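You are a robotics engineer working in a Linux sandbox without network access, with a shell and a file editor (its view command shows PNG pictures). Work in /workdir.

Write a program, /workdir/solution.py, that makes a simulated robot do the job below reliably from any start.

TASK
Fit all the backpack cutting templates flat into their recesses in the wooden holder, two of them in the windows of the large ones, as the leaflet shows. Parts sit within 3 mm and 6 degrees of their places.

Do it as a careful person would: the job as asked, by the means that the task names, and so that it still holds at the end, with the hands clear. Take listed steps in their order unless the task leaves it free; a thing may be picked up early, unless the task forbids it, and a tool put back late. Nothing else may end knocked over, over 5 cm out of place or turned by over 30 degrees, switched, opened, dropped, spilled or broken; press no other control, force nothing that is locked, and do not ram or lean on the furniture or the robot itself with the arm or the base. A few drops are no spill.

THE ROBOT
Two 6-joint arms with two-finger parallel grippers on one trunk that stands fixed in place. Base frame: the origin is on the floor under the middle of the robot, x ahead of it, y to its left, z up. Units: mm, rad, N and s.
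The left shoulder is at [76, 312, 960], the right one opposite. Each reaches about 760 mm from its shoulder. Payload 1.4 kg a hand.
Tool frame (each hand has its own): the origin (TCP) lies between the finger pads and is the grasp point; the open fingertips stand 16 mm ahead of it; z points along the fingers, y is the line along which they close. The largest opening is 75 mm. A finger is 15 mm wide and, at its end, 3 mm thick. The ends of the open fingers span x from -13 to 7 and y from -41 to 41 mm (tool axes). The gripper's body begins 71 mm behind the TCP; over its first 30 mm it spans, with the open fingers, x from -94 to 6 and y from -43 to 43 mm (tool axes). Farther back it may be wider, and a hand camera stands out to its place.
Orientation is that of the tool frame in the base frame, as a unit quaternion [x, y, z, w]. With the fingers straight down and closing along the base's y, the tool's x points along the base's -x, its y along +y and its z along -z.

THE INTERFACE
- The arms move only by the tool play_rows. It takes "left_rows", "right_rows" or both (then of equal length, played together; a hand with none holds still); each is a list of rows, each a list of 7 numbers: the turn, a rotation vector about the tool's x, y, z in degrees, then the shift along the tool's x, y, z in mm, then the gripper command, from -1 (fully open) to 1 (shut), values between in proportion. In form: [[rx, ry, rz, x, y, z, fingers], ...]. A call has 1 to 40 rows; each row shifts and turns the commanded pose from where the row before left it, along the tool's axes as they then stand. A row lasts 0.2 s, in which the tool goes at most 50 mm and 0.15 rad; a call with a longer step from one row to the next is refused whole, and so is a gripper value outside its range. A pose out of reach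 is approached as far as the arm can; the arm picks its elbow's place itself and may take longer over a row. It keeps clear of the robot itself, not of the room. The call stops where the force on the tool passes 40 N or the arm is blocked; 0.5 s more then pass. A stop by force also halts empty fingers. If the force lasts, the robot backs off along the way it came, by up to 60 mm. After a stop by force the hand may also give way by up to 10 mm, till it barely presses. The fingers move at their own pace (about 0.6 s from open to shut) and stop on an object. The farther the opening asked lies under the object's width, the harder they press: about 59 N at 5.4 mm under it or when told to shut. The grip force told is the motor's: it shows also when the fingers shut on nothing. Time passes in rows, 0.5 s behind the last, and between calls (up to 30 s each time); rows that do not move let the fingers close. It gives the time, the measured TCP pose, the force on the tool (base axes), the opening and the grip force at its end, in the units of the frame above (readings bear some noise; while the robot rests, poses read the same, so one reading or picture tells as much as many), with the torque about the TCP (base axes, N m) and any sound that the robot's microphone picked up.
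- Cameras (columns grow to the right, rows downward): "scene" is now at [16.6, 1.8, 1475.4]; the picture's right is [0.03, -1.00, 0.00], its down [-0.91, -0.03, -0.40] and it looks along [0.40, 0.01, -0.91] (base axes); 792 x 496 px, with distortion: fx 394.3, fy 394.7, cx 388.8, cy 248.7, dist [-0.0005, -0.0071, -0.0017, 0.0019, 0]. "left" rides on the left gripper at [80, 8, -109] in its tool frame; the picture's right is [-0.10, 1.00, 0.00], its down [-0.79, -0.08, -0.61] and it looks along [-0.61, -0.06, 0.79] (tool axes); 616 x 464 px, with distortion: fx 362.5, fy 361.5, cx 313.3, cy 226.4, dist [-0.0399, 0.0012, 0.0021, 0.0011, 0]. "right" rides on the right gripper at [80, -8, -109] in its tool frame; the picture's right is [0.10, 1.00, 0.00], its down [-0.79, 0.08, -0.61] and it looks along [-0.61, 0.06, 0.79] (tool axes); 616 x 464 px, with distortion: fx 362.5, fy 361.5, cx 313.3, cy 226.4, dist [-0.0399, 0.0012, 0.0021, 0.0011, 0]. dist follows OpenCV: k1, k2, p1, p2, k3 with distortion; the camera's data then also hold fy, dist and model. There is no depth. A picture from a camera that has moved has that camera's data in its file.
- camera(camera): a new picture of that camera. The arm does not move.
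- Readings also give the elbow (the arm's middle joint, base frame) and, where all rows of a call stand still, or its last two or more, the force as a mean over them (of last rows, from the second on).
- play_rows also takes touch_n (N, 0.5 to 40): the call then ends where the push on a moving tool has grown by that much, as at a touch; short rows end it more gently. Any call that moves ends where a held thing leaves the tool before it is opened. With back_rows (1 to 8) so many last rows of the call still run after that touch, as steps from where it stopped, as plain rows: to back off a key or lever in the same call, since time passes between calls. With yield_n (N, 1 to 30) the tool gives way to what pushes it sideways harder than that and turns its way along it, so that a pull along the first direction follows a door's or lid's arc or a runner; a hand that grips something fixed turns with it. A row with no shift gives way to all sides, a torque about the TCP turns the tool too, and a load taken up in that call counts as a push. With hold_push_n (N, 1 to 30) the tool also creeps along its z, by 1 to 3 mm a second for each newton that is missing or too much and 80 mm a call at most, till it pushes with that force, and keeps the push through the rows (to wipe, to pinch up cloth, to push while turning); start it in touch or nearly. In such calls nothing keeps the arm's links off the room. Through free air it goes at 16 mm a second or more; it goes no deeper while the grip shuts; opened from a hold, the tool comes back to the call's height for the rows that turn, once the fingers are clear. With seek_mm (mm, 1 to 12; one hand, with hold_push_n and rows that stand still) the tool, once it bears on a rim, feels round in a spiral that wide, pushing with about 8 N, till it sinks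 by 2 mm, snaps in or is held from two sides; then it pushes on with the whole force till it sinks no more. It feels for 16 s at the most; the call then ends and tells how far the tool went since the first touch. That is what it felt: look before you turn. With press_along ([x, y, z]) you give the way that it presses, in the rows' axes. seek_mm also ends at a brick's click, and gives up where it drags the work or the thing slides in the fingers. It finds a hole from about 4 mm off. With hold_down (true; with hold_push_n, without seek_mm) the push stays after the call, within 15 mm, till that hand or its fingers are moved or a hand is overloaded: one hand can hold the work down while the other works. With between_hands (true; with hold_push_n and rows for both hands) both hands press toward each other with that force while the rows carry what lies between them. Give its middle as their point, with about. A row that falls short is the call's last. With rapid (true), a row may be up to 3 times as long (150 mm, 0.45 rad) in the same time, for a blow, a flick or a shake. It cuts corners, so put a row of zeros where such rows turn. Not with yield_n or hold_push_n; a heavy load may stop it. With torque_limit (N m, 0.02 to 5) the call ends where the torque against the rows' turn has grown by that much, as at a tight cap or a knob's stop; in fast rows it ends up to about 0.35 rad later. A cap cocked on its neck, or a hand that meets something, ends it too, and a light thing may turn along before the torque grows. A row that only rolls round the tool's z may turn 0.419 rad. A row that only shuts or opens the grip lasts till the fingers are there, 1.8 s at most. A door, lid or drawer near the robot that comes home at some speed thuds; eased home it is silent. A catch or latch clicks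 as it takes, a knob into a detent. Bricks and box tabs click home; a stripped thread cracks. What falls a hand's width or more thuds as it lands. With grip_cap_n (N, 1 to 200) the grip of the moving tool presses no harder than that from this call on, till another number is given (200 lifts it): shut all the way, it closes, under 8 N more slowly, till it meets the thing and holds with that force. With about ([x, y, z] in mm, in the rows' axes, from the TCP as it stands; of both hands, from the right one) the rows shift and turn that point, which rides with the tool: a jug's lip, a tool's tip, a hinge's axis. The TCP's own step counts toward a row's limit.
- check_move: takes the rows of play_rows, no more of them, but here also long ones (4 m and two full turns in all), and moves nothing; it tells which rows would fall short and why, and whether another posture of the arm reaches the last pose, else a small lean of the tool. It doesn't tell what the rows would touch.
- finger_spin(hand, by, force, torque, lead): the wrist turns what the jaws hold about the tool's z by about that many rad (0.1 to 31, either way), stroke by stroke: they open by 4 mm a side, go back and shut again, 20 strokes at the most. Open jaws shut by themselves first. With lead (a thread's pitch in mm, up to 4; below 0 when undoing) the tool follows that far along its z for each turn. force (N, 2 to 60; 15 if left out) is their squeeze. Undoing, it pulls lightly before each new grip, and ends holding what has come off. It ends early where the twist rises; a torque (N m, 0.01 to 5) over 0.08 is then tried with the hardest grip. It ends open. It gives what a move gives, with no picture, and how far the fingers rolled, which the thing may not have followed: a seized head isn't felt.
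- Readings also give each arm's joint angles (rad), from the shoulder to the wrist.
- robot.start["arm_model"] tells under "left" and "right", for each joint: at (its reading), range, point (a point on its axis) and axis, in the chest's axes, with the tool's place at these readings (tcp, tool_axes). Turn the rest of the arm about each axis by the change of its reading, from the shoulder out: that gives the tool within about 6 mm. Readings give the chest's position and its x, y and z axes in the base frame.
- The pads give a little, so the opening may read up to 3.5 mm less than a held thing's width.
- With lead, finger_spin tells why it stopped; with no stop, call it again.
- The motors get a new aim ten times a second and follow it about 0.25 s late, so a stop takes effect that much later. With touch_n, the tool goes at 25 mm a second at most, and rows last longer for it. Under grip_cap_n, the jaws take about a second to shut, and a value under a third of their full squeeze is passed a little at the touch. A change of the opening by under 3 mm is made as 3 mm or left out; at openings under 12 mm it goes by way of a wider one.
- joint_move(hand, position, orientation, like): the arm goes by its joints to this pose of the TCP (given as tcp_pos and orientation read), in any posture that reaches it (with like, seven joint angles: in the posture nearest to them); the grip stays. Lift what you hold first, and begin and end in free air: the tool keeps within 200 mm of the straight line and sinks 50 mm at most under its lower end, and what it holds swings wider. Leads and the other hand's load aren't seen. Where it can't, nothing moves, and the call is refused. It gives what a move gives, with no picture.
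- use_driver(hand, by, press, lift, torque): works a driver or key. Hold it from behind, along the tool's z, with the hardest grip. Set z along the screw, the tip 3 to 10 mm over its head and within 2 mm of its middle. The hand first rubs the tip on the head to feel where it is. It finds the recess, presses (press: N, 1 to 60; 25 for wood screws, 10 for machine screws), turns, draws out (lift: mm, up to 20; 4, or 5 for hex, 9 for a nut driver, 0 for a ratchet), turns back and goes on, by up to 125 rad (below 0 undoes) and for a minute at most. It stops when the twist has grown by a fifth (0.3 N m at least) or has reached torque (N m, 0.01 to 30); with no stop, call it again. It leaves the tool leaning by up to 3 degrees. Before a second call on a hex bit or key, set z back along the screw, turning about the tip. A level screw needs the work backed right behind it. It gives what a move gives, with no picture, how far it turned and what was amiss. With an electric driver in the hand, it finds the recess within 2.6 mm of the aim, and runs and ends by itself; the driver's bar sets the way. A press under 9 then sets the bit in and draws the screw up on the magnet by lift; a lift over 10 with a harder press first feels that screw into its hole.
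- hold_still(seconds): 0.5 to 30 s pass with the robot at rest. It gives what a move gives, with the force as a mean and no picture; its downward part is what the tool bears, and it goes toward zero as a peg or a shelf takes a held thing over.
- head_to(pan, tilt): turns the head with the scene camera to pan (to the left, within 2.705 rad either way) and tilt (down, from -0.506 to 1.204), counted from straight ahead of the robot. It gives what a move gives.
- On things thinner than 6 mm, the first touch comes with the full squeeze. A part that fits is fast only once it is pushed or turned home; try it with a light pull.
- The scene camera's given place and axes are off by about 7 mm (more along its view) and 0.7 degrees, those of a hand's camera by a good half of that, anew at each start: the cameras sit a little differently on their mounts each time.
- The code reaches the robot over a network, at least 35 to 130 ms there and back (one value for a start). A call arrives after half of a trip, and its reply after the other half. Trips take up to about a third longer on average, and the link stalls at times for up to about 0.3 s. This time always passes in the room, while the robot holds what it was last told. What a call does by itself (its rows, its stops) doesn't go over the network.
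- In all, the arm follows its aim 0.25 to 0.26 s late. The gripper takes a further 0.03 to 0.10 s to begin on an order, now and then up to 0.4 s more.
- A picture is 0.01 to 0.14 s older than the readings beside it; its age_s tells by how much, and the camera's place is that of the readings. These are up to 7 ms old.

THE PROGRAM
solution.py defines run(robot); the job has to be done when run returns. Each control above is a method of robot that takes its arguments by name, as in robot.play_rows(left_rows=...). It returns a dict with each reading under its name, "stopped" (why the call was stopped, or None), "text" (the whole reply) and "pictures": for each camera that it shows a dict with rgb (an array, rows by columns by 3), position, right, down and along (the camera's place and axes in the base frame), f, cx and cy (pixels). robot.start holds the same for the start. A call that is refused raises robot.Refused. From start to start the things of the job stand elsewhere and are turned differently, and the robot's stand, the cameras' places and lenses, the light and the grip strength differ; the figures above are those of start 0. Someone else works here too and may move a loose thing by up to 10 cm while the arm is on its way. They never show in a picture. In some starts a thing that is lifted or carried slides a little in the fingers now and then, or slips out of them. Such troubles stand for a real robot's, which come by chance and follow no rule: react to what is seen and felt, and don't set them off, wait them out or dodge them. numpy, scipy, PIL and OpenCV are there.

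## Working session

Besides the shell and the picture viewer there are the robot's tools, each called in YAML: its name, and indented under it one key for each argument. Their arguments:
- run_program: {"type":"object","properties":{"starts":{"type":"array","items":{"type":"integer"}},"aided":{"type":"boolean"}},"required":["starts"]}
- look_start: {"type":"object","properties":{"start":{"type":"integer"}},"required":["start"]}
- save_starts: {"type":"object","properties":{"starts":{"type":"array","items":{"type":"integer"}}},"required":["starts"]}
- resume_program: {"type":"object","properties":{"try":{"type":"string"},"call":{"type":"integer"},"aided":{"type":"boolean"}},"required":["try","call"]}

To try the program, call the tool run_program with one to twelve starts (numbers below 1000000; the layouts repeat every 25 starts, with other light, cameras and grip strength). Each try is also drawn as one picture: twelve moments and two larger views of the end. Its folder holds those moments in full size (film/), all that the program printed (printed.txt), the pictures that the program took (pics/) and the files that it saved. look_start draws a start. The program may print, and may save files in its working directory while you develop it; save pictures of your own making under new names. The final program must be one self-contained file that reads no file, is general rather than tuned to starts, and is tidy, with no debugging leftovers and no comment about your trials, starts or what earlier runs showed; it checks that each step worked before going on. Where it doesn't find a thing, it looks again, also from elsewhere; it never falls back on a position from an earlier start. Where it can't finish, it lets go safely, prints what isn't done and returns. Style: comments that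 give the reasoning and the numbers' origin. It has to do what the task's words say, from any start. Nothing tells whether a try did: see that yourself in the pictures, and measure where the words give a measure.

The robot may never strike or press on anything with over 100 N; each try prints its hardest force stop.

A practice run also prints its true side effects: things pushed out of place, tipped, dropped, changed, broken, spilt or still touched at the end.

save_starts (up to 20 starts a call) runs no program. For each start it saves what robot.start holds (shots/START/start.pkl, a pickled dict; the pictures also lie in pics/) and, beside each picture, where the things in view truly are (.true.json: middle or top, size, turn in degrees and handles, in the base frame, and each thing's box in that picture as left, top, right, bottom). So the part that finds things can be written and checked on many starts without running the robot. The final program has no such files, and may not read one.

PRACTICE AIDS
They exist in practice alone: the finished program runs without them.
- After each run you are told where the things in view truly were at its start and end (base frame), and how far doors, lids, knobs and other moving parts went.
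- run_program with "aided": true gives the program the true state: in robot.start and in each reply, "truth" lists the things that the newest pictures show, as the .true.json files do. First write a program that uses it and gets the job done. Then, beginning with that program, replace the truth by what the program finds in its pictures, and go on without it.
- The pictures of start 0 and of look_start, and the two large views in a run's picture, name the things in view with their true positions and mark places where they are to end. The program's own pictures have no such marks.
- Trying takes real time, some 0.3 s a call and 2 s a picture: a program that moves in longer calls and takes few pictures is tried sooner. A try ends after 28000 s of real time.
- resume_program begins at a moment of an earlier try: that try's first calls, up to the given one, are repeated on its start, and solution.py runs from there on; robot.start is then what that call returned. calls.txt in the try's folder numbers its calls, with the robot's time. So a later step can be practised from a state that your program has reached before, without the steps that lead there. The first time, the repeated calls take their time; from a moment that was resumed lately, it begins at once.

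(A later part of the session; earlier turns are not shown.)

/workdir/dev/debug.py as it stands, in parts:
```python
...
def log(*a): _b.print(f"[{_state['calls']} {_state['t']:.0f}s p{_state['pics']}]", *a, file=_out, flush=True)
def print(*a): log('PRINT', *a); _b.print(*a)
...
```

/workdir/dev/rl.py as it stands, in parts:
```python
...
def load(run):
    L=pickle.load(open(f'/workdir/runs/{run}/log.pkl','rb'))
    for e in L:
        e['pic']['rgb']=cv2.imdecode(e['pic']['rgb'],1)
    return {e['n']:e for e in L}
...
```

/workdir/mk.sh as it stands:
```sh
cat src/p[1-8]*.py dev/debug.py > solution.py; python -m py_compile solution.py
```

```bash
cd /workdir && sed -n 250,480p src/p8*.py; cat dev/debug.py; cat dev/s.py dev/rl.py
```

```text
        t, tool = arm.held, view.pose @ inv(arm.mount)
        edges = t.top_edges if sunk else t.edges
        if arm.opening < arm.width - 4:
            raise Trouble("it slipped out of the fingers")
        pads, fits = shift(0, 0, 9), []
        for size in (1, 5):   # The pads fix three ways of moving; in the others it may also have slid.
            slid = pads @ scatter(200, [1.2 * size, 0.5, 1.2 * size], [0.5, 1.2 * size, 0.5]) @ inv(pads)
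            spun = scatter(200, 0, [0, 0, 2.5 * size])
            fits.append(view.refit(edges, tool @ arm.in_hand, tool @ slid @ arm.in_hand @ spun, 16 if size == 1 else 200))
        pose, score = fits[int(fits[1][1] > fits[0][1] + 0.08)]
        log("  held", [round(f[1], 2) for f in fits], sixd(inv(tool @ arm.in_hand) @ pose), arm.opening)
        arm.in_hand = inv(tool) @ pose
        view.hide(carry(inv(arm.mount) @ arm.in_hand, t.points))
        return score

    def pick(self, t):
        planner = Planner(self.arms, self.room(t), t, self.holder.pose @ t.seat)
        arm, grasp, width = planner.pick() or self.lose(t, t.place(t.pose), "no grasp reaches it")
        log("pick", t.name, arm.name, round(planner.debug, 1), "pitch", round(np.arctan2(-grasp[2, 0], -grasp[2, 2]) / DEG), width, round(lean(t.pose) / DEG))
        self.use(arm)
        planned, arm.aperture = t.pose, width + SPARE + 8
        t.failures.append(planned @ grasp)
        arm.travel(self.room(), arm.joints_for(planned @ grasp @ shift(0, 0, -APPROACH))[0])
        self.look_again(arm, t)
        if apart(t, planned, t.pose) > 14:
            t.failures.pop()
            return
        arm.aperture = width + SPARE
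        arm.glide(t.pose @ grasp @ shift(0, 0, -APPROACH / 2))
        arm.settle(t.pose @ grasp, 2)
        # Closing centres the thing and squares it to the pads; the rest of the miss stays.
        miss = to_six(inv(arm.tool) @ t.pose @ grasp)
        arm.grip(0, grip_cap_n=GRIP_FORCE)
        if arm.opening > width + 1:   # the gripper is sometimes late
            arm.play([arm.aim] * 4)
        log("  grip", miss / K6, arm.opening)
        if abs(arm.opening - width + 0.5) > 3.5:
            self.let_go(arm, width)
            raise Trouble("the fingers missed it")
        arm.held, arm.width, arm.in_hand = t, width, to_pose(miss * [1, 0, 1, 0, 1, 0]) @ inv(grasp)
        taken = arm.tool
        aside = self.room().way_out(t)
        if aside.any():
            log("  aside", aside)
            arm.glide(shift(aside + [0, 0, 2]) @ taken)
        arm.glide(shift(aside + [0, 0, LIFT]) @ taken)
        caught = (arm.tool - taken)[2, 3] < LIFT / 2
        if caught or self.see_load(arm, arm.hide_hand(arm.look())) < 0.25:
            arm.glide(shift(aside) @ taken)
            self.let_go(arm, width)
            self.lose(t, taken[:3, 3], "it is caught" if caught else "it does not sit in the fingers as planned")
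        t.failures.pop()

    def let_go(self, arm, width):
        """Ease off, open, and draw the fingers back along their length."""
        arm.play(arm.between(arm.aim, arm.joints, 8))
        arm.held = None
        arm.grip(max(width, arm.opening) + SPARE)
        if arm.opening < arm.aperture - SPARE / 2:
            arm.play([arm.aim] * 4)
        arm.glide(arm.tool @ shift(0, 0, -APPROACH))

    # ---- putting it down

    def observe(self, arm, t, turn, sunk):
        """From one picture, and so true to each other: the held template's pose and its seat's."""
        view = arm.hide_hand(arm.look())
        self.see_load(arm, view, sunk)
        self.register(arm, view)
        return view.pose @ inv(arm.mount) @ arm.in_hand, self.seat_in(view, t) @ turn

    def seat_in(self, view, t):
        """A template's seat. A window shifts with the play of the panel that it is cut in."""
        if not t.host:
            return self.holder.pose @ t.seat
        home = self.holder.pose @ t.host.seat
        pose, score = view.refit(t.host.top_edges, home, home @ scatter(100, [0.6, 0.6, 0.1], [0.05, 0.05, 0.5]), 8)
        log("  host", round(score, 2), sixd(inv(home) @ pose))
        return pose @ inv(t.host.seat) @ t.seat

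    def insert(self, arm, t, turn):
        """Lower the template into its recess. Whether it went in.

        The arm repeats to about 0.7 mm, which is also the gap. So if the template lands on the rim,
        it is lifted and lowered again, and each time half of the miss is taken for a bias.
        """
        over = shift(0, 0, LIFT) @ self.holder.pose @ t.seat @ turn @ inv(arm.in_hand)
        arm.travel(self.room(), arm.joints_for(over)[0])
        arm.poise(over, 0)
        pose, seat = self.observe(arm, t, turn, False)
        log("  over", sixd(inv(seat) @ pose))
        bias = np.zeros(3)
        for hop in range(9):
            on_rim = seat @ shift(-bias[0], -bias[1], PLATE) @ rot(2, -bias[2])
            arm.lower(arm.tool @ arm.in_hand @ inv(pose) @ on_rim @ inv(arm.in_hand), 2 * PLATE)
            pose, seat = self.observe(arm, t, turn, True)
            miss = inv(seat) @ pose
            # A plate caught in the recess's mouth stands 4 mm high; a picture tells that to about 1 mm.
            height = carry(miss, at_height(t.rim, 0))[:, 2].max()
            log("  down", sixd(miss), round(height, 1))
            if height < 2.4 + 0.2 * hop:
                return True
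            bias += 0.5 * np.clip([*miss[:2, 3], heading(miss)], -spread(3, 3)[[0, 1, 5]], spread(3, 3)[[0, 1, 5]])
        return False

    def stands_out(self, eye, t, pose, seat):
        """By how many mm the template's rim, as seen from the camera, lies outside its recess.

        A picture tells heights poorly, but a plate that is not sunk is seen shifted against the recess.
        """
        eye = carry(inv(seat), eye[None])
        rim = carry(inv(seat) @ pose, at_height(t.rim, PLATE))
        outside = [t.outline.outside((eye + (rim - eye) * (z - eye[:, 2:]) / (rim - eye)[:, 2:])[:, :2]).max()
                   for z in PLATE + np.array([-0.7, 0, 0.7])]
        return max(min(outside) - GAP, rim[:, 2].mean() - PLATE - 3.5)

    def inspect(self, t, swing, arm):
        """Whether the template looks flush in its recess from one side; notes where it is if it doesn't."""
        view = self.look_at(t.place(t.pose), swing, 15, 110, arm)
        self.register(arm, view)
        seat = nearest_twin(t, self.seat_in(view, t), t.pose)
        sunk, score = view.refit(t.top_edges, seat, seat @ scatter(200, [0.8, 0.8, 0.5], [0.5, 0.5, 1.5]), 12)
        free, better = view.refit(t.top_edges, seat, seat @ shift(0, 0, 3) @ scatter(200, 4, 5), 200)
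        pose = free if better > score + 0.06 else sunk
        marks = view.score((inv(view.pose) @ pose)[None], t.marks, 1.5)[0][0]
        out = self.stands_out(view.pose[:3, 3], t, pose, seat)
        log("  inspect", t.name, round(score, 2), round(better, 2), "marks", round(marks, 2), sixd(inv(seat) @ sunk), sixd(inv(seat) @ free), round(out, 2))
        t.seated = out < 1.3 and marks > 0.12
        t.pose = seat if t.seated else pose
        return t.seated

    def check(self, t, arm):
        """An end that is raised toward the camera hardly shows, so two sides must agree. Each has a second look."""
        for side in (1, -1):
            if not any(self.inspect(t, swing * side, arm) for swing in (50, 70)):
                raise Trouble("it does not lie flat in its recess")

    def set_down(self, arm, release, rest):
        log("set down", sixd(inv(self.board) @ rest), round(lean(release) / DEG))
        arm.travel(self.room(), arm.joints_for(shift(0, 0, LIFT) @ release @ inv(arm.in_hand))[0])
        self.see_load(arm, arm.hide_hand(arm.look()))
        # Going 2 mm too low makes sure of the touch; the soft arm then presses with a few newtons.
        arm.glide(shift(0, 0, 12) @ release @ inv(arm.in_hand))
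        arm.glide(shift(0, 0, -2) @ release @ inv(arm.in_hand), 5)
        arm.held.pose = rest
        self.let_go(arm, arm.width)

    def put(self, arm):
        t = arm.held
        turn, stopover = Planner(self.arms, self.room(), t, self.holder.pose @ t.seat).put(arm)
        if stopover:
            self.set_down(arm, *stopover)
            return
        if not self.insert(arm, t, turn):
            t.failures.append(arm.tool)
        t.pose = arm.tool @ arm.in_hand
        self.let_go(arm, arm.width)
        self.check(t, arm)

    # ---- the whole

    def back_off(self):
        """After a trouble: note what has left the fingers, and get the hand into free air."""
        arm = self.busy
        if arm:
            if arm.held and arm.opening < arm.width - 4:
                arm.held.pose, arm.held.hints = None, [(1, at_height(arm.tool[:2, 3], self.board[2, 3]))]
                arm.held = None
            if np.minimum(*self.room().clearance(arm.tool, arm.opening)) < 20:
                if not arm.held:
                    arm.grip(max(arm.aperture, 2 * KNOB_RADIUS + SPARE))
                arm.play(arm.between(arm.aim, arm.joints + [0, -0.07, 0, 0.04, 0, 0], 8))

    def attempt(self, what, step, *arguments):
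        """Do a step. If it goes wrong, say so, back off and return the trouble."""
        try:
            step(*arguments)
        except (Trouble, self.robot.Refused) as trouble:
            print(f"{what}: {trouble}")
            if step != self.back_off:
                self.attempt("backing off", self.back_off)
            return trouble
        return None

    def advance(self, t):
        if self.busy and self.busy.held:
            self.put(self.busy)
        elif t.pose is None:
            self.find(t)
        else:
            self.pick(t)

    def fit(self, t):
        """Find, take and put the template till it is seated. A toppled one may need seven of these steps."""
        for _ in range(20):
            if t.seated or isinstance(self.attempt(t.name, self.advance, t), Missing):
                break
        if self.busy and self.busy.held:
            self.attempt("putting back", self.set_down, self.busy, self.busy.held.pose, self.busy.held.pose)

    def prepare(self):
        for arm in self.arms:
            arm.jump(arm.parking)
        self.overview()
        before = self.holder.pose
        for arm in self.arms:
            self.calibrate(arm)
        self.overview()
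        if norm((self.holder.pose - before)[:3, 3]) > 8 or abs(heading(inv(before) @ self.holder.pose)) > 2 * DEG:
            raise Trouble("the holder has moved meanwhile")

    def run(self):
        if all(self.attempt("calibrating", self.prepare) for _ in range(3)):
            return
        self.attempt("taking stock", self.survey)
        for _ in range(3):
            for t in self.templates:
                if not t.seated and (not t.host or t.host.seated):
                    self.fit(t)
            for t in sorted((t for t in self.templates if t.seated), key=lambda t: t.pose[1, 3]):
                self.attempt(t.name, self.check, t, self.arm_for(t.place(t.pose)))
            if all(t.seated for t in self.templates):
                break


def run(robot):
    job = Job(robot)
    job.run()
    job.attempt("parking", job.use, None)
    left = [t.name for t in job.templates if not t.seated]
    print("Not in place: " + ", ".join(left) if left else "All templates are in place.")


# ---- development only
import builtins as _b, pickle, time, traceback
np.set_printoptions(precision=2, suppress=True, linewidth=200, legacy="1.25")
K6 = np.array([1, 1, 1, DEG, DEG, DEG])
def sixd(T): return to_six(T) / K6
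_out = open('out.txt', 'w'); _t0 = time.time(); _state = dict(t=0, pics=0, calls=0); _LOG = []; _WAS = {}
def log(*a): _b.print(f"[{_state['calls']} {_state['t']:.0f}s p{_state['pics']}]", *a, file=_out, flush=True)
def print(*a): log('PRINT', *a); _b.print(*a)
class Spy:
    def __init__(s, r): s.r = r; s.start = r.start; s.Refused = r.Refused
    def __getattr__(s, n):
        def f(**k):
            r = getattr(s.r, n)(**k); _state['calls'] += 1; _state['t'] = r.get('time_s', _state['t']); _state['pics'] += n == 'camera'
            if n == 'camera': _state['truth'] = r.get('truth')
            j = _state.get('job'); held = [a.held.name for a in j.arms if a.held] if j and hasattr(j, 'arms') else []
            for q in r.get('truth') or []:
                c = np.array(q.get('centre') or q.get('top'), float); old = _WAS.get(q['name']); now = (c, q.get('yaw') or 0, q.get('tilt') or 0)
                if old is not None and (np.abs(c - old[0]).max() > 1.5 or abs((now[1] - old[1] + 180) % 360 - 180) > 2 or abs(now[2] - old[2]) > 2):
                    if not any(q['name'].startswith(h) for h in held): log('  MOVED', n, q['name'], *old, '->', *now)
                    _WAS[q['name']] = now
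                elif old is None: _WAS[q['name']] = now
            if 'out of reach' in r['text']: log('  REACH', r['text'].split('time_s')[0][:600], r['text'].split('head pan')[-1][:600].replace('\n', ' | '))
            extra = r['text'].split('head pan')[-1].split('\n', 1)[1:]
            if r.get('stopped') or (n != 'camera' and 'sound' in r['text']): log('  STOP/SOUND', n, r.get('stopped'), r['text'][:200].split('time_s')[0], extra)
            return r
        return f
_look = Arm.look
def _spy_look(a):
    v = _look(a); j = _state['job']
    _LOG.append(dict(n=_state['pics'], h=a.name, pic=v.picture, pose=v.pose, mount=a.mount, opening=a.opening, joints=a.joints, errors=a.errors, doubt=a.doubt, finer=a.finer, held=a.held and a.held.name, in_hand=a.in_hand, width=a.width,
                     holder=j.holder.pose, board=j.board, leaflet=j.leaflet, parts=[(t.pose, t.seated) for t in j.templates], truth=_state.get('truth')))
    return v
Arm.look = _spy_look
_init = Job.__init__
def _spy_init(j, r): _state['job'] = j; _init(j, r)
Job.__init__ = _spy_init
_run = run
def run(robot):
    try: _run(Spy(robot))
    except Exception: print(traceback.format_exc()[-1500:])
    finally:
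        for e in _LOG: e['pic'] = dict(e['pic'], rgb=cv2.imencode('.png', e['pic']['rgb'])[1])
        pickle.dump(_LOG, open('log.pkl', 'wb')); log('real', time.time() - _t0, 'cpu', time.process_time())
import sys,re,glob
for d in sys.argv[1:]:
  for f in sorted(glob.glob(f'/workdir/runs/{d}*/out.txt')):
    o=f.split('/')[-2]+':'
    for l in open(f):
        m=re.match(r'\[(\d+) (\d+)s p(\d+)\]\s+(\w+)(.*)',l)
        if not m: continue
        c,t,p,k,r=m.groups();w=r.split()
        if k=='pick': n=re.match(r' (.*) (left|right) ([\d.]+) pitch (-?\d+) ([\d.]+) (\d+)',r).groups();o+=f'\n p{p} {t}s {n[0]} {n[1][0].upper()}{n[3]}'+(f' lean{n[5]}' if int(n[5])>4 else '')+(' edge' if n[4]!='12.0' else '')+':'
        elif k=='ready': o+=f' r{w[-1]}'
        elif k=='down': o+=f' D{float(w[-1]):.1f}'
        elif k=='seek': o+=' SEEK'
        elif k=='set': o+=f' set{w[-1]}'
        elif k=='inspect': o+=f' I{float(w[-1]):.1f}'
        elif k=='study': o+=' st'
        elif k=='scan' and int(p)>27: o+=' f'
        elif k=='PRINT': o+=f' <{r.strip()[:50]}>' if r.strip()[:50] not in o[-60:] else ''
        elif k=='STOP': o+=f' STOP@{c}'
        elif k=='real': o+=f' END {t}s p{p} real {float(w[0]):.0f} cpu {float(w[2]):.0f}'
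    print(o)
exec(open('/workdir/dev/lib.py').read())
def load(run):
    L=pickle.load(open(f'/workdir/runs/{run}/log.pkl','rb'))
    for e in L:
        e['pic']['rgb']=cv2.imdecode(e['pic']['rgb'],1)
    return {e['n']:e for e in L}
def crop(e,box=(200,120,420,330),sc=2):
    x0,y0,x1,y1=box
    im=cv2.resize(e['pic']['rgb'][y0:y1,x0:x1],None,fx=sc,fy=sc,interpolation=cv2.INTER_CUBIC)[::-1,::-1].copy()
    cv2.putText(im,str(e['n']),(5,20),0,.7,(255,255,0),2);return im
def rebuild(e):
    j=Job.__new__(Job);j.templates=make_templates();j.holder=Holder(j.templates);j.holder.pose=e['holder'];j.board=e['board'];j.leaflet=e['leaflet']
    for t,(p,s) in zip(j.templates,e['parts']): t.pose,t.seated=p,s
    a=Arm.__new__(Arm);a.name=e['h'];a.side=1 if a.name=='left' else -1
    for k in 'mount opening joints errors doubt finer in_hand width'.split(): setattr(a,k,e[k])
    a.held=next((t for t in j.templates if t.name==e['held']),None);j.arms=[a];j.busy=a
    def look():
        v=View(e['pic']);v.pose=e['pose'];return v
    a.look=look
    return j,a
def truth_of(e,name):
    return next((q for q in e['truth'] or [] if q['name'].startswith(name)),None)
```

```bash
cd /workdir && cat runs/020_start66/printed.txt | cut -c1-220 | head -120; cat solution.py | head -80
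```

```text
start [ 27.5  65.9  39.   63.9  93.4 105.4] [551.9, -6.9, 826.7] [1.8, 0.6, 3.5] [-0.11, 0.26, 0.04]
up [ 27.6  65.6  39.3  64.1  93.4 105.5] [550.5, -6.8, 828.1] [3.3, 1.6, 1.8] [-0.1, 0.15, 0.07] None
up [ 27.6  65.1  39.6  64.5  93.5 105.7] [548.6, -7.8, 830.5] [1.9, 0.5, 0.2] [0.04, -0.02, 0.0] None
up [ 27.7  64.   38.9  65.6  93.5 105.7] [549.4, -6.9, 844.0] [-0.3, -0.6, -1.3] [0.1, -0.11, 0.02] None
jump [ 27.6  54.   40.   74.   93.4 105.5] got [ 27.5  54.5  38.9  68.3  93.6 105.7] None [1.4, 1.6, 0.4]
1 cmd [ 27.6  55.4  37.   75.6  93.4 105.5] got [ 0.  -1.2  1.7 -8.3  0.2  0.2] miss [25.7 12.7 12.6] F [-4.3, -1.7, -2.3] [0.11, -0.3, 0.02] None
2 cmd [ 27.6  56.8  34.   77.2  93.4 105.5] got [ -0.1  -1.4   2.5 -11.7   0.2   0.2] miss [35.9 17.1 16.3] F [-4.7, -2.9, -2.2] [0.21, -0.32, 0.02] None
3 cmd [ 27.6  58.2  31.   78.8  93.4 105.5] got [ -0.1  -1.6   6.4 -15.2   0.2   0.2] miss [37.7 18.3  0.6] F [-12.5, -7.6, -7.6] [0.23, -0.42, 0.01] None
4 cmd [ 27.6  59.6  28.   80.4  93.4 105.5] got [ -0.1   0.5  11.7 -21.4   0.6   0.1] miss [ 43.1  19.7 -42. ] F [2.5, 1.8, -0.5] [0.04, -0.06, 0.01] stopped in row 2 (right hand): the arm was blocked; the commanded pose
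jump [ 27.6  58.   40.   70.   93.4 105.5] got [ 27.6  59.7  38.6  67.2  93.6 105.5] None [2.1, -0.7, -0.4]
1 cmd [ 27.6  59.4  37.   71.6  93.4 105.5] got [-0.1 -0.5  0.8 -6.   0.1  0.1] miss [20.2  9.4  7.7] F [-4.0, -1.3, -1.2] [0.09, -0.22, 0.03] None
2 cmd [ 27.6  60.8  34.   73.2  93.4 105.5] got [-0.1 -1.   3.1 -9.9  0.1 -0. ] miss [27.4 12.6  5.2] F [-11.5, -5.6, -4.4] [0.16, -0.3, 0.01] None
3 cmd [ 27.6  62.2  31.   74.8  93.4 105.5] got [ -0.1  -0.8   9.7 -13.7   0.1  -0. ] miss [ 20.3   9.2 -29.8] F [-23.0, -11.4, -8.7] [0.25, -0.43, -0.03] None
4 cmd [ 27.6  63.6  28.   76.4  93.4 105.5] got [ -0.1  -0.7  12.5 -16.4   0.3  -0. ] miss [ 21.1   8.9 -43.5] F [3.3, 2.3, -0.3] [-0.03, -0.02, 0.04] stopped in row 1 (right hand): the arm was blocked; the commanded pos
jump [27.6 58.  40.  70.  93.4  0. ] got [27.  67.1 38.1 63.3 88.4 68.7] stopped (right hand): the force on the tool passed its limit at 40 N (the readings are from after the stop); the commanded pose is now the measured
1 cmd [27.6 59.4 37.  71.6 93.4  0. ] got [-0.9  8.  -0.8 -8.7 -5.  68.8] miss [ 24.8  66.  -56.9] F [-0.6, 0.1, 4.2] [-0.23, 0.12, 0.04] None
2 cmd [27.6 60.8 34.  73.2 93.4  0. ] got [ -1.    5.8   4.  -11.1  -5.   68.8] miss [ 21.7  63.3 -58.8] F [-6.4, -3.2, 2.8] [-0.24, 0.13, 0.0] None
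3 cmd [27.6 62.2 31.  74.8 93.4  0. ] got [ -1.1   4.    7.9 -13.2  -5.1  68.7] miss [ 19.4  61.5 -60.6] F [-11.6, -5.7, 3.3] [-0.19, 0.04, 0.03] None
4 cmd [27.6 63.6 28.  76.4 93.4  0. ] got [ -1.2   2.   12.4 -15.6  -5.6  68.9] miss [ 16.3  60.1 -62.8] F [-17.1, -8.1, 0.8] [-0.16, 0.14, 0.0] None
jump [ 27.6  61.   40.   67.   93.4 105.5] got [ 27.1  62.1  39.2  64.3  93.1 105. ] None [2.4, 0.7, -0.1]
1 cmd [ 27.6  62.4  37.   68.6  93.4 105.5] got [-0.3 -0.8  0.2 -3.4 -0.3 -0.4] miss [13.6  4.6 11.2] F [-1.2, -1.7, 0.4] [0.05, -0.1, -0.01] None
2 cmd [ 27.6  63.8  34.   70.2  93.4 105.5] got [-0.3 -1.   2.1 -6.8 -0.3 -0.4] miss [19.8  7.9  6.4] F [-4.8, -2.3, -1.9] [0.05, -0.2, 0.0] None
3 cmd [ 27.6  65.2  31.   71.8  93.4 105.5] got [ -0.3  -1.3   8.8 -10.1  -0.3  -0.4] miss [  9.8   2.9 -24.3] F [-17.5, -9.9, -5.0] [0.15, -0.31, 0.04] None
4 cmd [ 27.6  66.6  28.   73.4  93.4 105.5] got [ -0.4  -2.5  13.5 -12.8  -0.4  -0.4] miss [  6.1  -0.3 -36. ] F [1.6, 1.1, -0.1] [0.02, 0.03, 0.04] stopped in row 2 (right hand): the arm was blocked; the commanded pose 
"""Fit the eleven backpack templates into the wooden holder, in the order of the leaflet.

Lengths are mm and angles rad. A pose is a 4x4 matrix; most helpers also take stacks of them.
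"""
import cv2
import numpy as np
from scipy.spatial import ConvexHull
from scipy.spatial.transform import Rotation

DEG = np.pi / 180
RNG = np.random.default_rng(1)


# ---------------------------------------------------------------------------------------- poses

def rot(axis, angle):
    angle = np.asarray(angle, float)
    T = np.zeros(angle.shape + (4, 4))
    i, j = (axis + 1) % 3, (axis + 2) % 3
    T[..., axis, axis] = T[..., 3, 3] = 1
    T[..., i, i] = T[..., j, j] = np.cos(angle)
    T[..., j, i] = np.sin(angle)
    T[..., i, j] = -np.sin(angle)
    return T


def shift(*p):
    p = np.asarray(p[0], float) if len(p) == 1 else np.stack(np.broadcast_arrays(*p), -1)
    T = np.zeros(p.shape[:-1] + (4, 4)) + np.eye(4)
    T[..., :3, 3] = p
    return T


def transposed(M):
    return np.swapaxes(M, -1, -2)


def inv(T):
    out = np.zeros_like(T)
    out[..., :3, :3] = transposed(T[..., :3, :3])
    out[..., :3, 3:] = -out[..., :3, :3] @ T[..., :3, 3:]
    out[..., 3, 3] = 1
    return out


def to_pose(v):
    """Shift and rotation vector (six numbers) as a pose."""
    v = np.asarray(v, float)
    T = shift(v[..., :3])
    T[..., :3, :3] = Rotation.from_rotvec(v[..., 3:].reshape(-1, 3)).as_matrix().reshape(v.shape[:-1] + (3, 3))
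    return T


def to_six(T):
    turn = Rotation.from_matrix(T[..., :3, :3].reshape(-1, 3, 3)).as_rotvec().reshape(T.shape[:-2] + (3,))
    return np.concatenate([T[..., :3, 3], turn], -1)


def carry(T, points):
    return np.asarray(points, float) @ transposed(T[..., :3, :3]) + T[..., None, :3, 3]


def norm(v):
    return np.linalg.norm(v, axis=-1)


def unit(v):
    return v / (norm(v)[..., None] + 1e-9)


def at_height(xy, z):
    return np.concatenate([xy, np.zeros(xy.shape[:-1] + (1,)) + z], -1)


def heading(T):
    return np.arctan2(T[..., 1, 0] - T[..., 0, 1], T[..., 0, 0] + T[..., 1, 1])


def lean(T):
    """Angle between a pose's z and the vertical."""
```

```bash
cd /workdir && diff src_017/p5_arm.py src/p5_arm.py; python dev/s.py 018 | tail -150
```

```text
24a25
>     SHOULDER, SIDES = np.eye(6)[1], np.array([1, 1, 1, -1, 1, 1])
31a33
>         self.lag = self.DEAD_BAND
175a178,200
>     def poise(self, target, height):
>         """Stop `height` mm above a pose, so that the shoulder alone can lower the tool through it.
> 
>         The other five joints always come to their places from the same side. That takes up their
>         play, and friction leaves each short by the same amount, which the readings tell.
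>         """
>         exact = self.joints_for(target)[0]
>         for _ in range(3):
>             above = exact + self.SIDES * self.lag - self.dip(target, height) - 2 * self.DEAD_BAND * self.SHOULDER
>             run_up = self.SIDES * (2 * self.lag + 0.4 * DEG) * (1 - self.SHOULDER)
>             raised = self.aim + self.SHOULDER * np.minimum(0, above - self.aim)
>             self.play(self.between(self.aim, raised, 15) + self.between(raised, above - run_up, 15)
>                       + [above - share * run_up for share in (1, 0.6, 0.25, 0)])
>             short = (exact - self.joints_for(self.tool)[0]) * (1 - self.SHOULDER)
>             self.lag = np.clip(self.lag + self.SIDES * short, 0, 1.5 * DEG)
>             log("  poise", self.SIDES * short / DEG, self.lag / DEG, round(norm((self.tool_at(exact - short) - target)[:2, 3]), 2))
>             if norm((self.tool_at(exact - short) - target)[:2, 3]) < 0.7:
>                 return
> 
>     def dip(self, tool, mm):
>         """The turn of the shoulder that lowers a tool by so much."""
>         return self.SHOULDER * mm / norm((tool[:3, 3] - shoulder(self.side))[:2])
> 
179,181c204,205
<         Five joints first come to their places, always from the same side, so that friction leaves each
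<         short by a known amount. Then the shoulder alone lowers the tool, so that its lag, the largest,
<         changes only the time of passing. As the shoulder's way is an arc, the rest is straight after 4 mm.
---
>         The shoulder's lag, the largest, then changes only the time of passing. As the shoulder's way
>         is an arc, the way is straight from 4 mm under the pose on.
183,193c207,212
<         lifter, downward = np.eye(6)[1], np.array([1, 1, 1, -1, 1, 1])
<         ends = np.array([target, shift(0, 0, 4 - beyond) @ target])
<         through, deep = self.joints_for(ends)[0] + downward * self.DEAD_BAND
<         per_mm = lifter / norm((target[:3, 3] - shoulder(self.side))[:2])
<         above = through - 12 * per_mm - 2 * self.DEAD_BAND * lifter
<         run_up = downward * (2 * self.DEAD_BAND + 0.4 * DEG) * (1 - lifter)
<         raised = self.aim + lifter * min(0, (above - self.aim)[1])
<         sunk = 4 * per_mm
<         self.play(self.between(self.aim, raised, 15) + self.between(raised, above - run_up, 15)
<                   + [above - share * run_up for share in (1, 0.6, 0.25, 0)]
<                   + self.between(above, through + sunk, 8) + [through + sunk, (through + deep) / 2 + sunk, deep + sunk])
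---
>         self.poise(target, 12)
>         through, deep = self.joints_for(np.array([target, shift(0, 0, 4 - beyond) @ target]))[0]
>         through = np.where(self.SHOULDER, through + self.DEAD_BAND, self.aim) + self.dip(target, 4)
>         deep = through + deep - self.joints_for(target)[0]
>         self.play(self.between(self.aim, through, 8) + [through, (through + deep) / 2, deep])
>         log("  read", sixd(inv(target) @ self.tool))
 p109 945s bag floor L0: D2.0 I-0.3 I-0.3 I-0.2 I0.0 I-0.3 I-0.2 I-0.2 I-0.5 I-0.1 I-0.1 I-0.1 I-0.3 I-0.2 I-0.4 I-0.1 I-0.3 I-0.1 I-0.0 I0.1 I0.2 I0.1 I0.1 I0.0 I-0.1 <All templates are in place.> END 1115s p137 real 1655 cpu 213
018_start54: st st st st st st st st st
 p35 327s front panel R-7: D0.9 I-0.6 I-0.2
 p41 376s back panel L30: set0
 p44 415s back panel R-7: D1.8 I-0.4 I-0.2
 p50 469s lash patch R90 lean114 edge: set38
 p53 506s lash patch R23: D0.4 I-0.4 I-0.5
 p59 548s front pocket R0: D0.9 I-0.2 I-0.4
 p65 592s left gusset R0: set0
 p68 626s left gusset R30: D0.6 I-0.3 I-0.1
 p74 670s right gusset L60 lean23: set3
 p77 712s right gusset R0: D4.0 D1.1 I-0.3 I-0.1
 p84 776s left strap L23: D7.5 D5.6 D1.8 I-0.1 I-0.3
 p92 839s right strap R-15 lean21: set0
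 p95 876s right strap R0: D4.5 D2.6 I-0.5 I-0.3
 p102 928s handle R30: D5.2 D5.1 D-0.1 I-0.2 I0.0
 p110 993s side pocket R0 lean38: D-0.6 I0.1 I0.0
 p116 1036s bag floor L23: D4.6 D1.1 I-0.0 I0.0 I-0.4 I-0.4 I-0.3 I-0.1 I-0.2 I-0.0 I-0.3 I-0.4 I-0.2 I-0.2 I-0.5 I-0.0 I-0.5 I-0.1 I-0.3 I-0.5 I0.1 I0.2 I-0.1 I-0.2 I0.0 I-0.2 <All templates are in place.> END 1224s p145 real 1756 cpu 281
018_start56: st st st st st st
 p32 295s front panel R0: D3.9 D4.9 D5.0 D0.4 I0.0 I-0.1
 p41 359s back panel L0: set0
 p44 399s back panel R0: D0.4 I-0.2 I-0.2
 p50 451s lash patch R120 lean113 edge: set111
 p53 489s lash patch R82 lean111: set27
 p56 522s lash patch R-7: D0.8 I0.2 I-0.1
 p62 570s front pocket R0: D-0.5 I-0.4 I-0.3
 p68 616s left gusset R-7: D1.4 I-0.2 I-0.3
 p74 665s right gusset L30: set0
 p77 700s right gusset R0: D3.6 D1.4 I-0.2 I-0.2
 p84 758s left strap L23: <left strap: the fingers missed it>
 p85 782s left strap L23: <left strap: it lies otherwise than thought> st st
 p88 793s left strap L23 lean10: <left strap: it does not sit in the fingers as plan> st
 p91 822s left strap L30: D1.1 I-0.5 I-0.0
 p97 866s right strap R30 lean22: D1.5 I-0.1 I-0.2
 p103 917s handle R-15: <handle: the fingers missed it>
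 p104 943s handle R23: D3.6 D4.2 D3.9 D4.1 D3.9 D-0.6 I-0.4 I-0.5
 p115 1026s side pocket R0: D5.6 D4.1 D-0.8 I0.2 I-0.0
 p123 1087s bag floor L-22: D1.1 I-0.2 I-0.3 I-0.1 I-0.1 I-0.2 I-0.3 I-0.4 I-0.5 I-0.2 I-0.3 I-0.5 I-0.3 I-0.4 I-0.2 I0.4 I0.0 I-0.2 I-0.2 I0.2 I0.0 I0.1 I0.1 I-0.0 I-0.1 <All templates are in place.> END 1262s p151 real 1865 cpu 285
018_start57: st st st st
 p30 270s front panel R0: D0.7 I-0.1 I-0.2
 p36 311s back panel L0: STOP@95 <back panel: the left arm was stopped: stopped in r> st
 p39 342s back panel L0: D5.2 D1.0 I-0.0 I-0.2
 p46 393s lash patch R0: D4.6 D0.6 I0.7 I0.3
 p53 453s front pocket R0: D0.2 I-0.2 I-0.3
 p59 498s left gusset R0: D1.2 I-0.1 I-0.1
 p65 547s right gusset L0: set0
 p68 585s right gusset R0: D0.8 I-0.2 I-0.5
 p74 643s left strap L0: D2.0 I-0.2 I-0.3
 p80 688s right strap R-7 lean20: D2.6 D3.4 D0.6 I-0.3 I-0.5
 p88 760s handle R-15: <handle: the fingers missed it>
 p89 786s handle R23: D4.3 D1.8 I-0.2 I-0.3
 p96 837s side pocket R0: D-0.3 I0.1 I0.1
 p102 883s bag floor L0: D0.4 I-0.1 I-0.4 I-0.1 I-0.2 I-0.4 I-0.5 I-0.1 I-0.2 I-0.1 I-0.4 I-0.1 I-0.1 I-0.4 I-0.1 I-0.7 I-0.0 I0.7 I0.3 I0.3 I0.2 I-0.0 I-0.3 I-0.0 I-0.1 <All templates are in place.> END 1062s p130 real 1657 cpu 233
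018_start60: st st st
 p29 269s front panel R0: D4.6 D4.6 D0.7 I-0.3 I-0.2
 p37 326s back panel L0: D4.2 D4.7 D4.3 D5.5 D0.8 I-0.5 I-0.5
 p47 412s lash patch R98 lean113: set40
 p50 452s lash patch R0: D0.7 I0.5 I0.3
 p56 497s front pocket R0: D0.2 I-0.2 I-0.2
 p62 541s left gusset R0: D0.9 I-0.1 I-0.1
 p68 583s right gusset L0: set0
 p71 619s right gusset R0: D1.4 I-0.2 I-0.2
 p77 668s left strap L0: D3.3 D4.4 D0.0 I-0.3 I-0.2
 p85 737s right strap R0: D1.2 I0.1 I-0.3
 p91 784s handle R-7: D4.3 D2.3 I3.1 I3.2 <handle: it does not lie flat in its recess>
 p98 841s handle R0: D2.2 I-0.4 I-0.4
 p104 882s side pocket R0: D0.1 I0.1 I0.0
 p110 928s bag floor L0: D0.8 I-0.0 I-0.5 I-0.5 I-0.5 I-0.3 I-0.2 I-0.4 I-0.3 I-0.2 I-0.1 I-0.3 I-0.2 I-0.6 I-0.0 I0.5 I0.3 I-0.0 I0.0 I-0.1 I0.1 I-0.0 I-0.2 I-0.0 I-0.1 <All templates are in place.> END 1111s p138 real 1702 cpu 240
018_start61: st st
 p28 253s front panel R0: D1.0 I-0.1 I-0.2
 p34 303s back panel L0: set0
 p37 347s back panel R0: D0.7 I0.0 I-0.3
 p43 399s lash patch R98 lean113 edge: set113
 p46 435s lash patch R75 lean113: set19
 p49 470s lash patch R-7: D6.1 D0.2 I0.2 I-0.1
 p56 533s front pocket R0: D0.4 I0.1 I-0.4
 p62 580s left gusset R23: D1.1 I-0.0 I-0.1
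 p68 622s right gusset L15: set0
 p71 656s right gusset R0: D3.9 D3.5 D0.8 I-0.1 I-0.4
 p79 726s left strap L0: D4.4 D5.2 D4.9 D1.2 I-0.1 I-0.1
 p88 798s right strap R0: D2.6 D1.9 I0.1 I-0.3
 p95 864s handle R23: <handle: the fingers missed it>
 p96 888s handle R-15:
 p97 893s handle R23: D4.7 D0.1 I-0.5 I-0.2
 p104 957s side pocket R0: D4.2 D0.7 I0.2 I-0.2
 p111 1012s bag floor L-15: D0.6 I-0.4 I-0.1 I-0.1 I-0.1 I-0.1 I-0.3 I-0.4 I-0.1 I0.0 I-0.4 I-0.2 I-0.2 I-0.0 I-0.4 I0.2 I-0.1 I0.1 I-0.2 I0.1 I0.1 I-0.0 I-0.1 I-0.0 I-0.1 <All templates are in place.> END 1194s p139 real 1728 cpu 256
018_start63: st st st st st st st
 p33 300s front panel R30: D5.8 D4.5 D0.5 I-0.4 I-0.6
 p41 367s back panel L23: set0
 p44 406s back panel L-15: set0
 p47 434s back panel L-15: D1.2 I-0.0 I0.0
 p53 487s lash patch R90 lean114: set34
 p56 537s lash patch L30: D-0.1 I0.1 I0.7
 p62 592s front pocket R-7:
 p63 603s front pocket R-7: D0.7 I0.1 I-0.5
 p69 642s left gusset R30: set0
 p72 672s left gusset L-7: D0.9 I-0.2 I-0.0
 p78 732s right gusset L30: set0
 p81 766s right gusset R0: D0.6 I-0.2 I0.2
 p87 826s left strap L0: set0
 p90 864s left strap L-7: D5.1 D5.2 D4.3 D0.3 I-0.3 I0.1
 p99 940s right strap R15 lean20: D5.2 D7.7 D4.7 D6.6 D1.1 I-0.2 I-0.4
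 p109 1022s handle L15: set0
 p112 1059s handle R0: D3.5 D3.6 D0.1 I-0.3 I-0.5
 p120 1137s side pocket R-15 lean28: D6.1 D-0.0 I-0.2 I0.1
 p127 1196s bag floor L-7: D6.7 D0.5 I-0.2 I-0.3 I-0.1 I-0.2 I-0.3 I0.0 I-0.3 I-0.4 I0.1 I-0.6 I-0.3 I-0.4 I-0.2 I-0.5 I0.1 I0.2 I0.3 I0.6 I-0.0 I0.1 I-0.1 I-0.0 I0.0 I-0.1 <All templates are in place.> END 1390s p156 real 1879 cpu 284
018_start64: st st st st st
 p31 291s front panel R30: D0.4 I-0.2 I-0.5
 p37 342s back panel L0: set0
 p40 385s back panel L23: D3.8 D0.5 I-0.2 I0.0
 p47 440s lash patch R38: D-0.2 I0.3 I-0.1
 p53 494s front pocket R-7: D0.7 I-0.3 I-0.2
 p59 543s left gusset R38: set0
 p62 575s left gusset L-7: D1.4 I-0.1 I-0.4
 p68 627s right gusset L38: set0
 p71 658s right gusset R0: D3.1 D2.5 I-0.5 I-0.1
 p78 718s left strap L-7 lean21: set0
 p81 754s left strap L-7: D3.9 D4.3 D5.3 D4.7 D1.4 I-0.1 I-0.4
 p91 822s right strap R-7: D4.1 D0.1 I-0.2 I-0.2
 p98 884s handle L38: set2
 p101 928s handle R0: D3.3 D2.9 D2.8 D-0.6 I-0.4 I-0.2
 p110 1005s side pocket R-22: D4.5 D5.9 D3.7 D5.8 D-0.5 I0.2 I-0.0
 p120 1083s bag floor L-7: D1.8 I-0.6 I-0.5 I-0.1 I-0.2 I-0.4 I0.0 I-0.4 I-0.1 I-0.3 I-0.2 I-0.1 I-0.2 I-0.6 I-0.6 I-0.0 I0.0 I-0.3 I0.1 I0.0 I0.2 I-0.0 I-0.3 I0.1 I-0.1 <All templates are in place.> END 1265s p148 real 1863 cpu 281
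018_start65:
 p23 192s front panel R0: D4.8 D0.5 I-0.3 I-0.3
 p30 252s back panel L-7: D1.8 I-0.2 I-0.2
 p36 307s lash patch R-7: D4.0 D0.4 I0.2 I0.1
 p43 362s front pocket R0: D0.2 I-0.2 I-0.1
 p49 402s left gusset R23: D1.4 I0.1 I0.0
 p55 450s right gusset R0: D5.1 D1.5 I-0.1 I-0.3
 p62 504s left strap L23: D0.5 I-0.0 I-0.3
 p68 552s right strap R0: D2.2 I0.0 I-0.2
 p74 598s handle R23: D4.6 D4.3 D4.7 D1.0 I-0.1 I-0.5
 p83 665s side pocket R0: D3.7 D2.8 D4.5 D2.8 I0.2 I0.1
 p92 735s bag floor L-7: D2.5 D6.1 D6.1 <bag floor: the holder was sought anew, 3 mm from i>
 p100 808s bag floor L-7: <bag floor: it lies otherwise than thought> <Traceback (most recent call last):> END 819s p101 real 1378 cpu 164
018_start66: st st st
 p29 215s front panel R0: D5.9 D4.6 D6.6 D7.7 STOP@98 <front panel: the right arm was stopped: stopped in> set0
 p37 301s front panel R-7: D4.6 D0.7 I-0.4 I-0.3
 p44 351s back panel L0: D0.4 I-0.5 I-0.3
 p50 405s lash patch R30: D4.2 D0.1 I0.2 I-0.3
 p57 465s front pocket R0: D5.8 D0.1 I-0.2 I-0.5
 p64 518s left gusset R0: set0
 p67 547s left gusset L0: D2.3 I-0.4 I-0.1
 p73 605s right gusset L30: D-0.1 I-0.0 I-0.2
 p79 650s left strap L0 lean18: D1.5 I0.4 I-0.4
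 p85 702s right strap R0: D2.5 D1.0 I-0.2 I-0.2
 p92 759s handle L-7: D4.5 D4.4 D0.6 I-0.4 I-0.1
 p100 833s side pocket R-7: D-0.4 I0.1 I0.0
 p106 891s bag floor L0: D0.9 I-0.2 I-0.2 I-0.2 I-0.2 I-0.0 I-0.1 I-0.2 I-0.5 I-0.0 I-0.2 I-0.1 I-0.5 I-0.2 I-0.2 I-0.4 I-0.5 I0.3 I0.5 I0.0 I0.3 I-0.1 I0.1 I-0.0 I-0.0 <All templates are in place.> END 1076s p134 real 1560 cpu 186
```

```bash
cd /workdir && sh mk.sh && cat > dev/q3.py <<'E'
import pickle,glob,numpy as np
np.set_printoptions(precision=1,suppress=True,linewidth=200)
rows=[]
for f in sorted(glob.glob('/workdir/runs/01[5678]*/log.pkl')):
    L=pickle.load(open(f,'rb'))
    for h in('left','right'):
        E=[e for e in L if e['h']==h]
        if not E: continue
        q=np.degrees([e['joints'] for e in E]); i=q[:,2].argmin(); k=q[:,3].argmax()
        print(f.split('/')[-2],h,'minq3',q[i],'maxq4',q[k],'err',np.degrees(E[-1]['errors'][:6]))
E
python dev/q3.py; ls runs/020_start66 runs/020_start66/film
```

```text
runs/020_start66:
calls.txt
film
film.png
pics
printed.txt
solution.py

runs/020_start66/film:
00_268s.png
01_268s.png
02_268s.png
03_276s.png
04_276s.png
05_281s.png
06_281s.png
07_286s.png
08_286s.png
09_292s.png
10_292s.png
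11_292s.pngTraceback (most recent call last):
  File "/workdir/dev/q3.py", line 7, in <module>
    E=[e for e in L if e['h']==h]
                       ~^^^^^
TypeError: tuple indices must be integers or slices, not str
```

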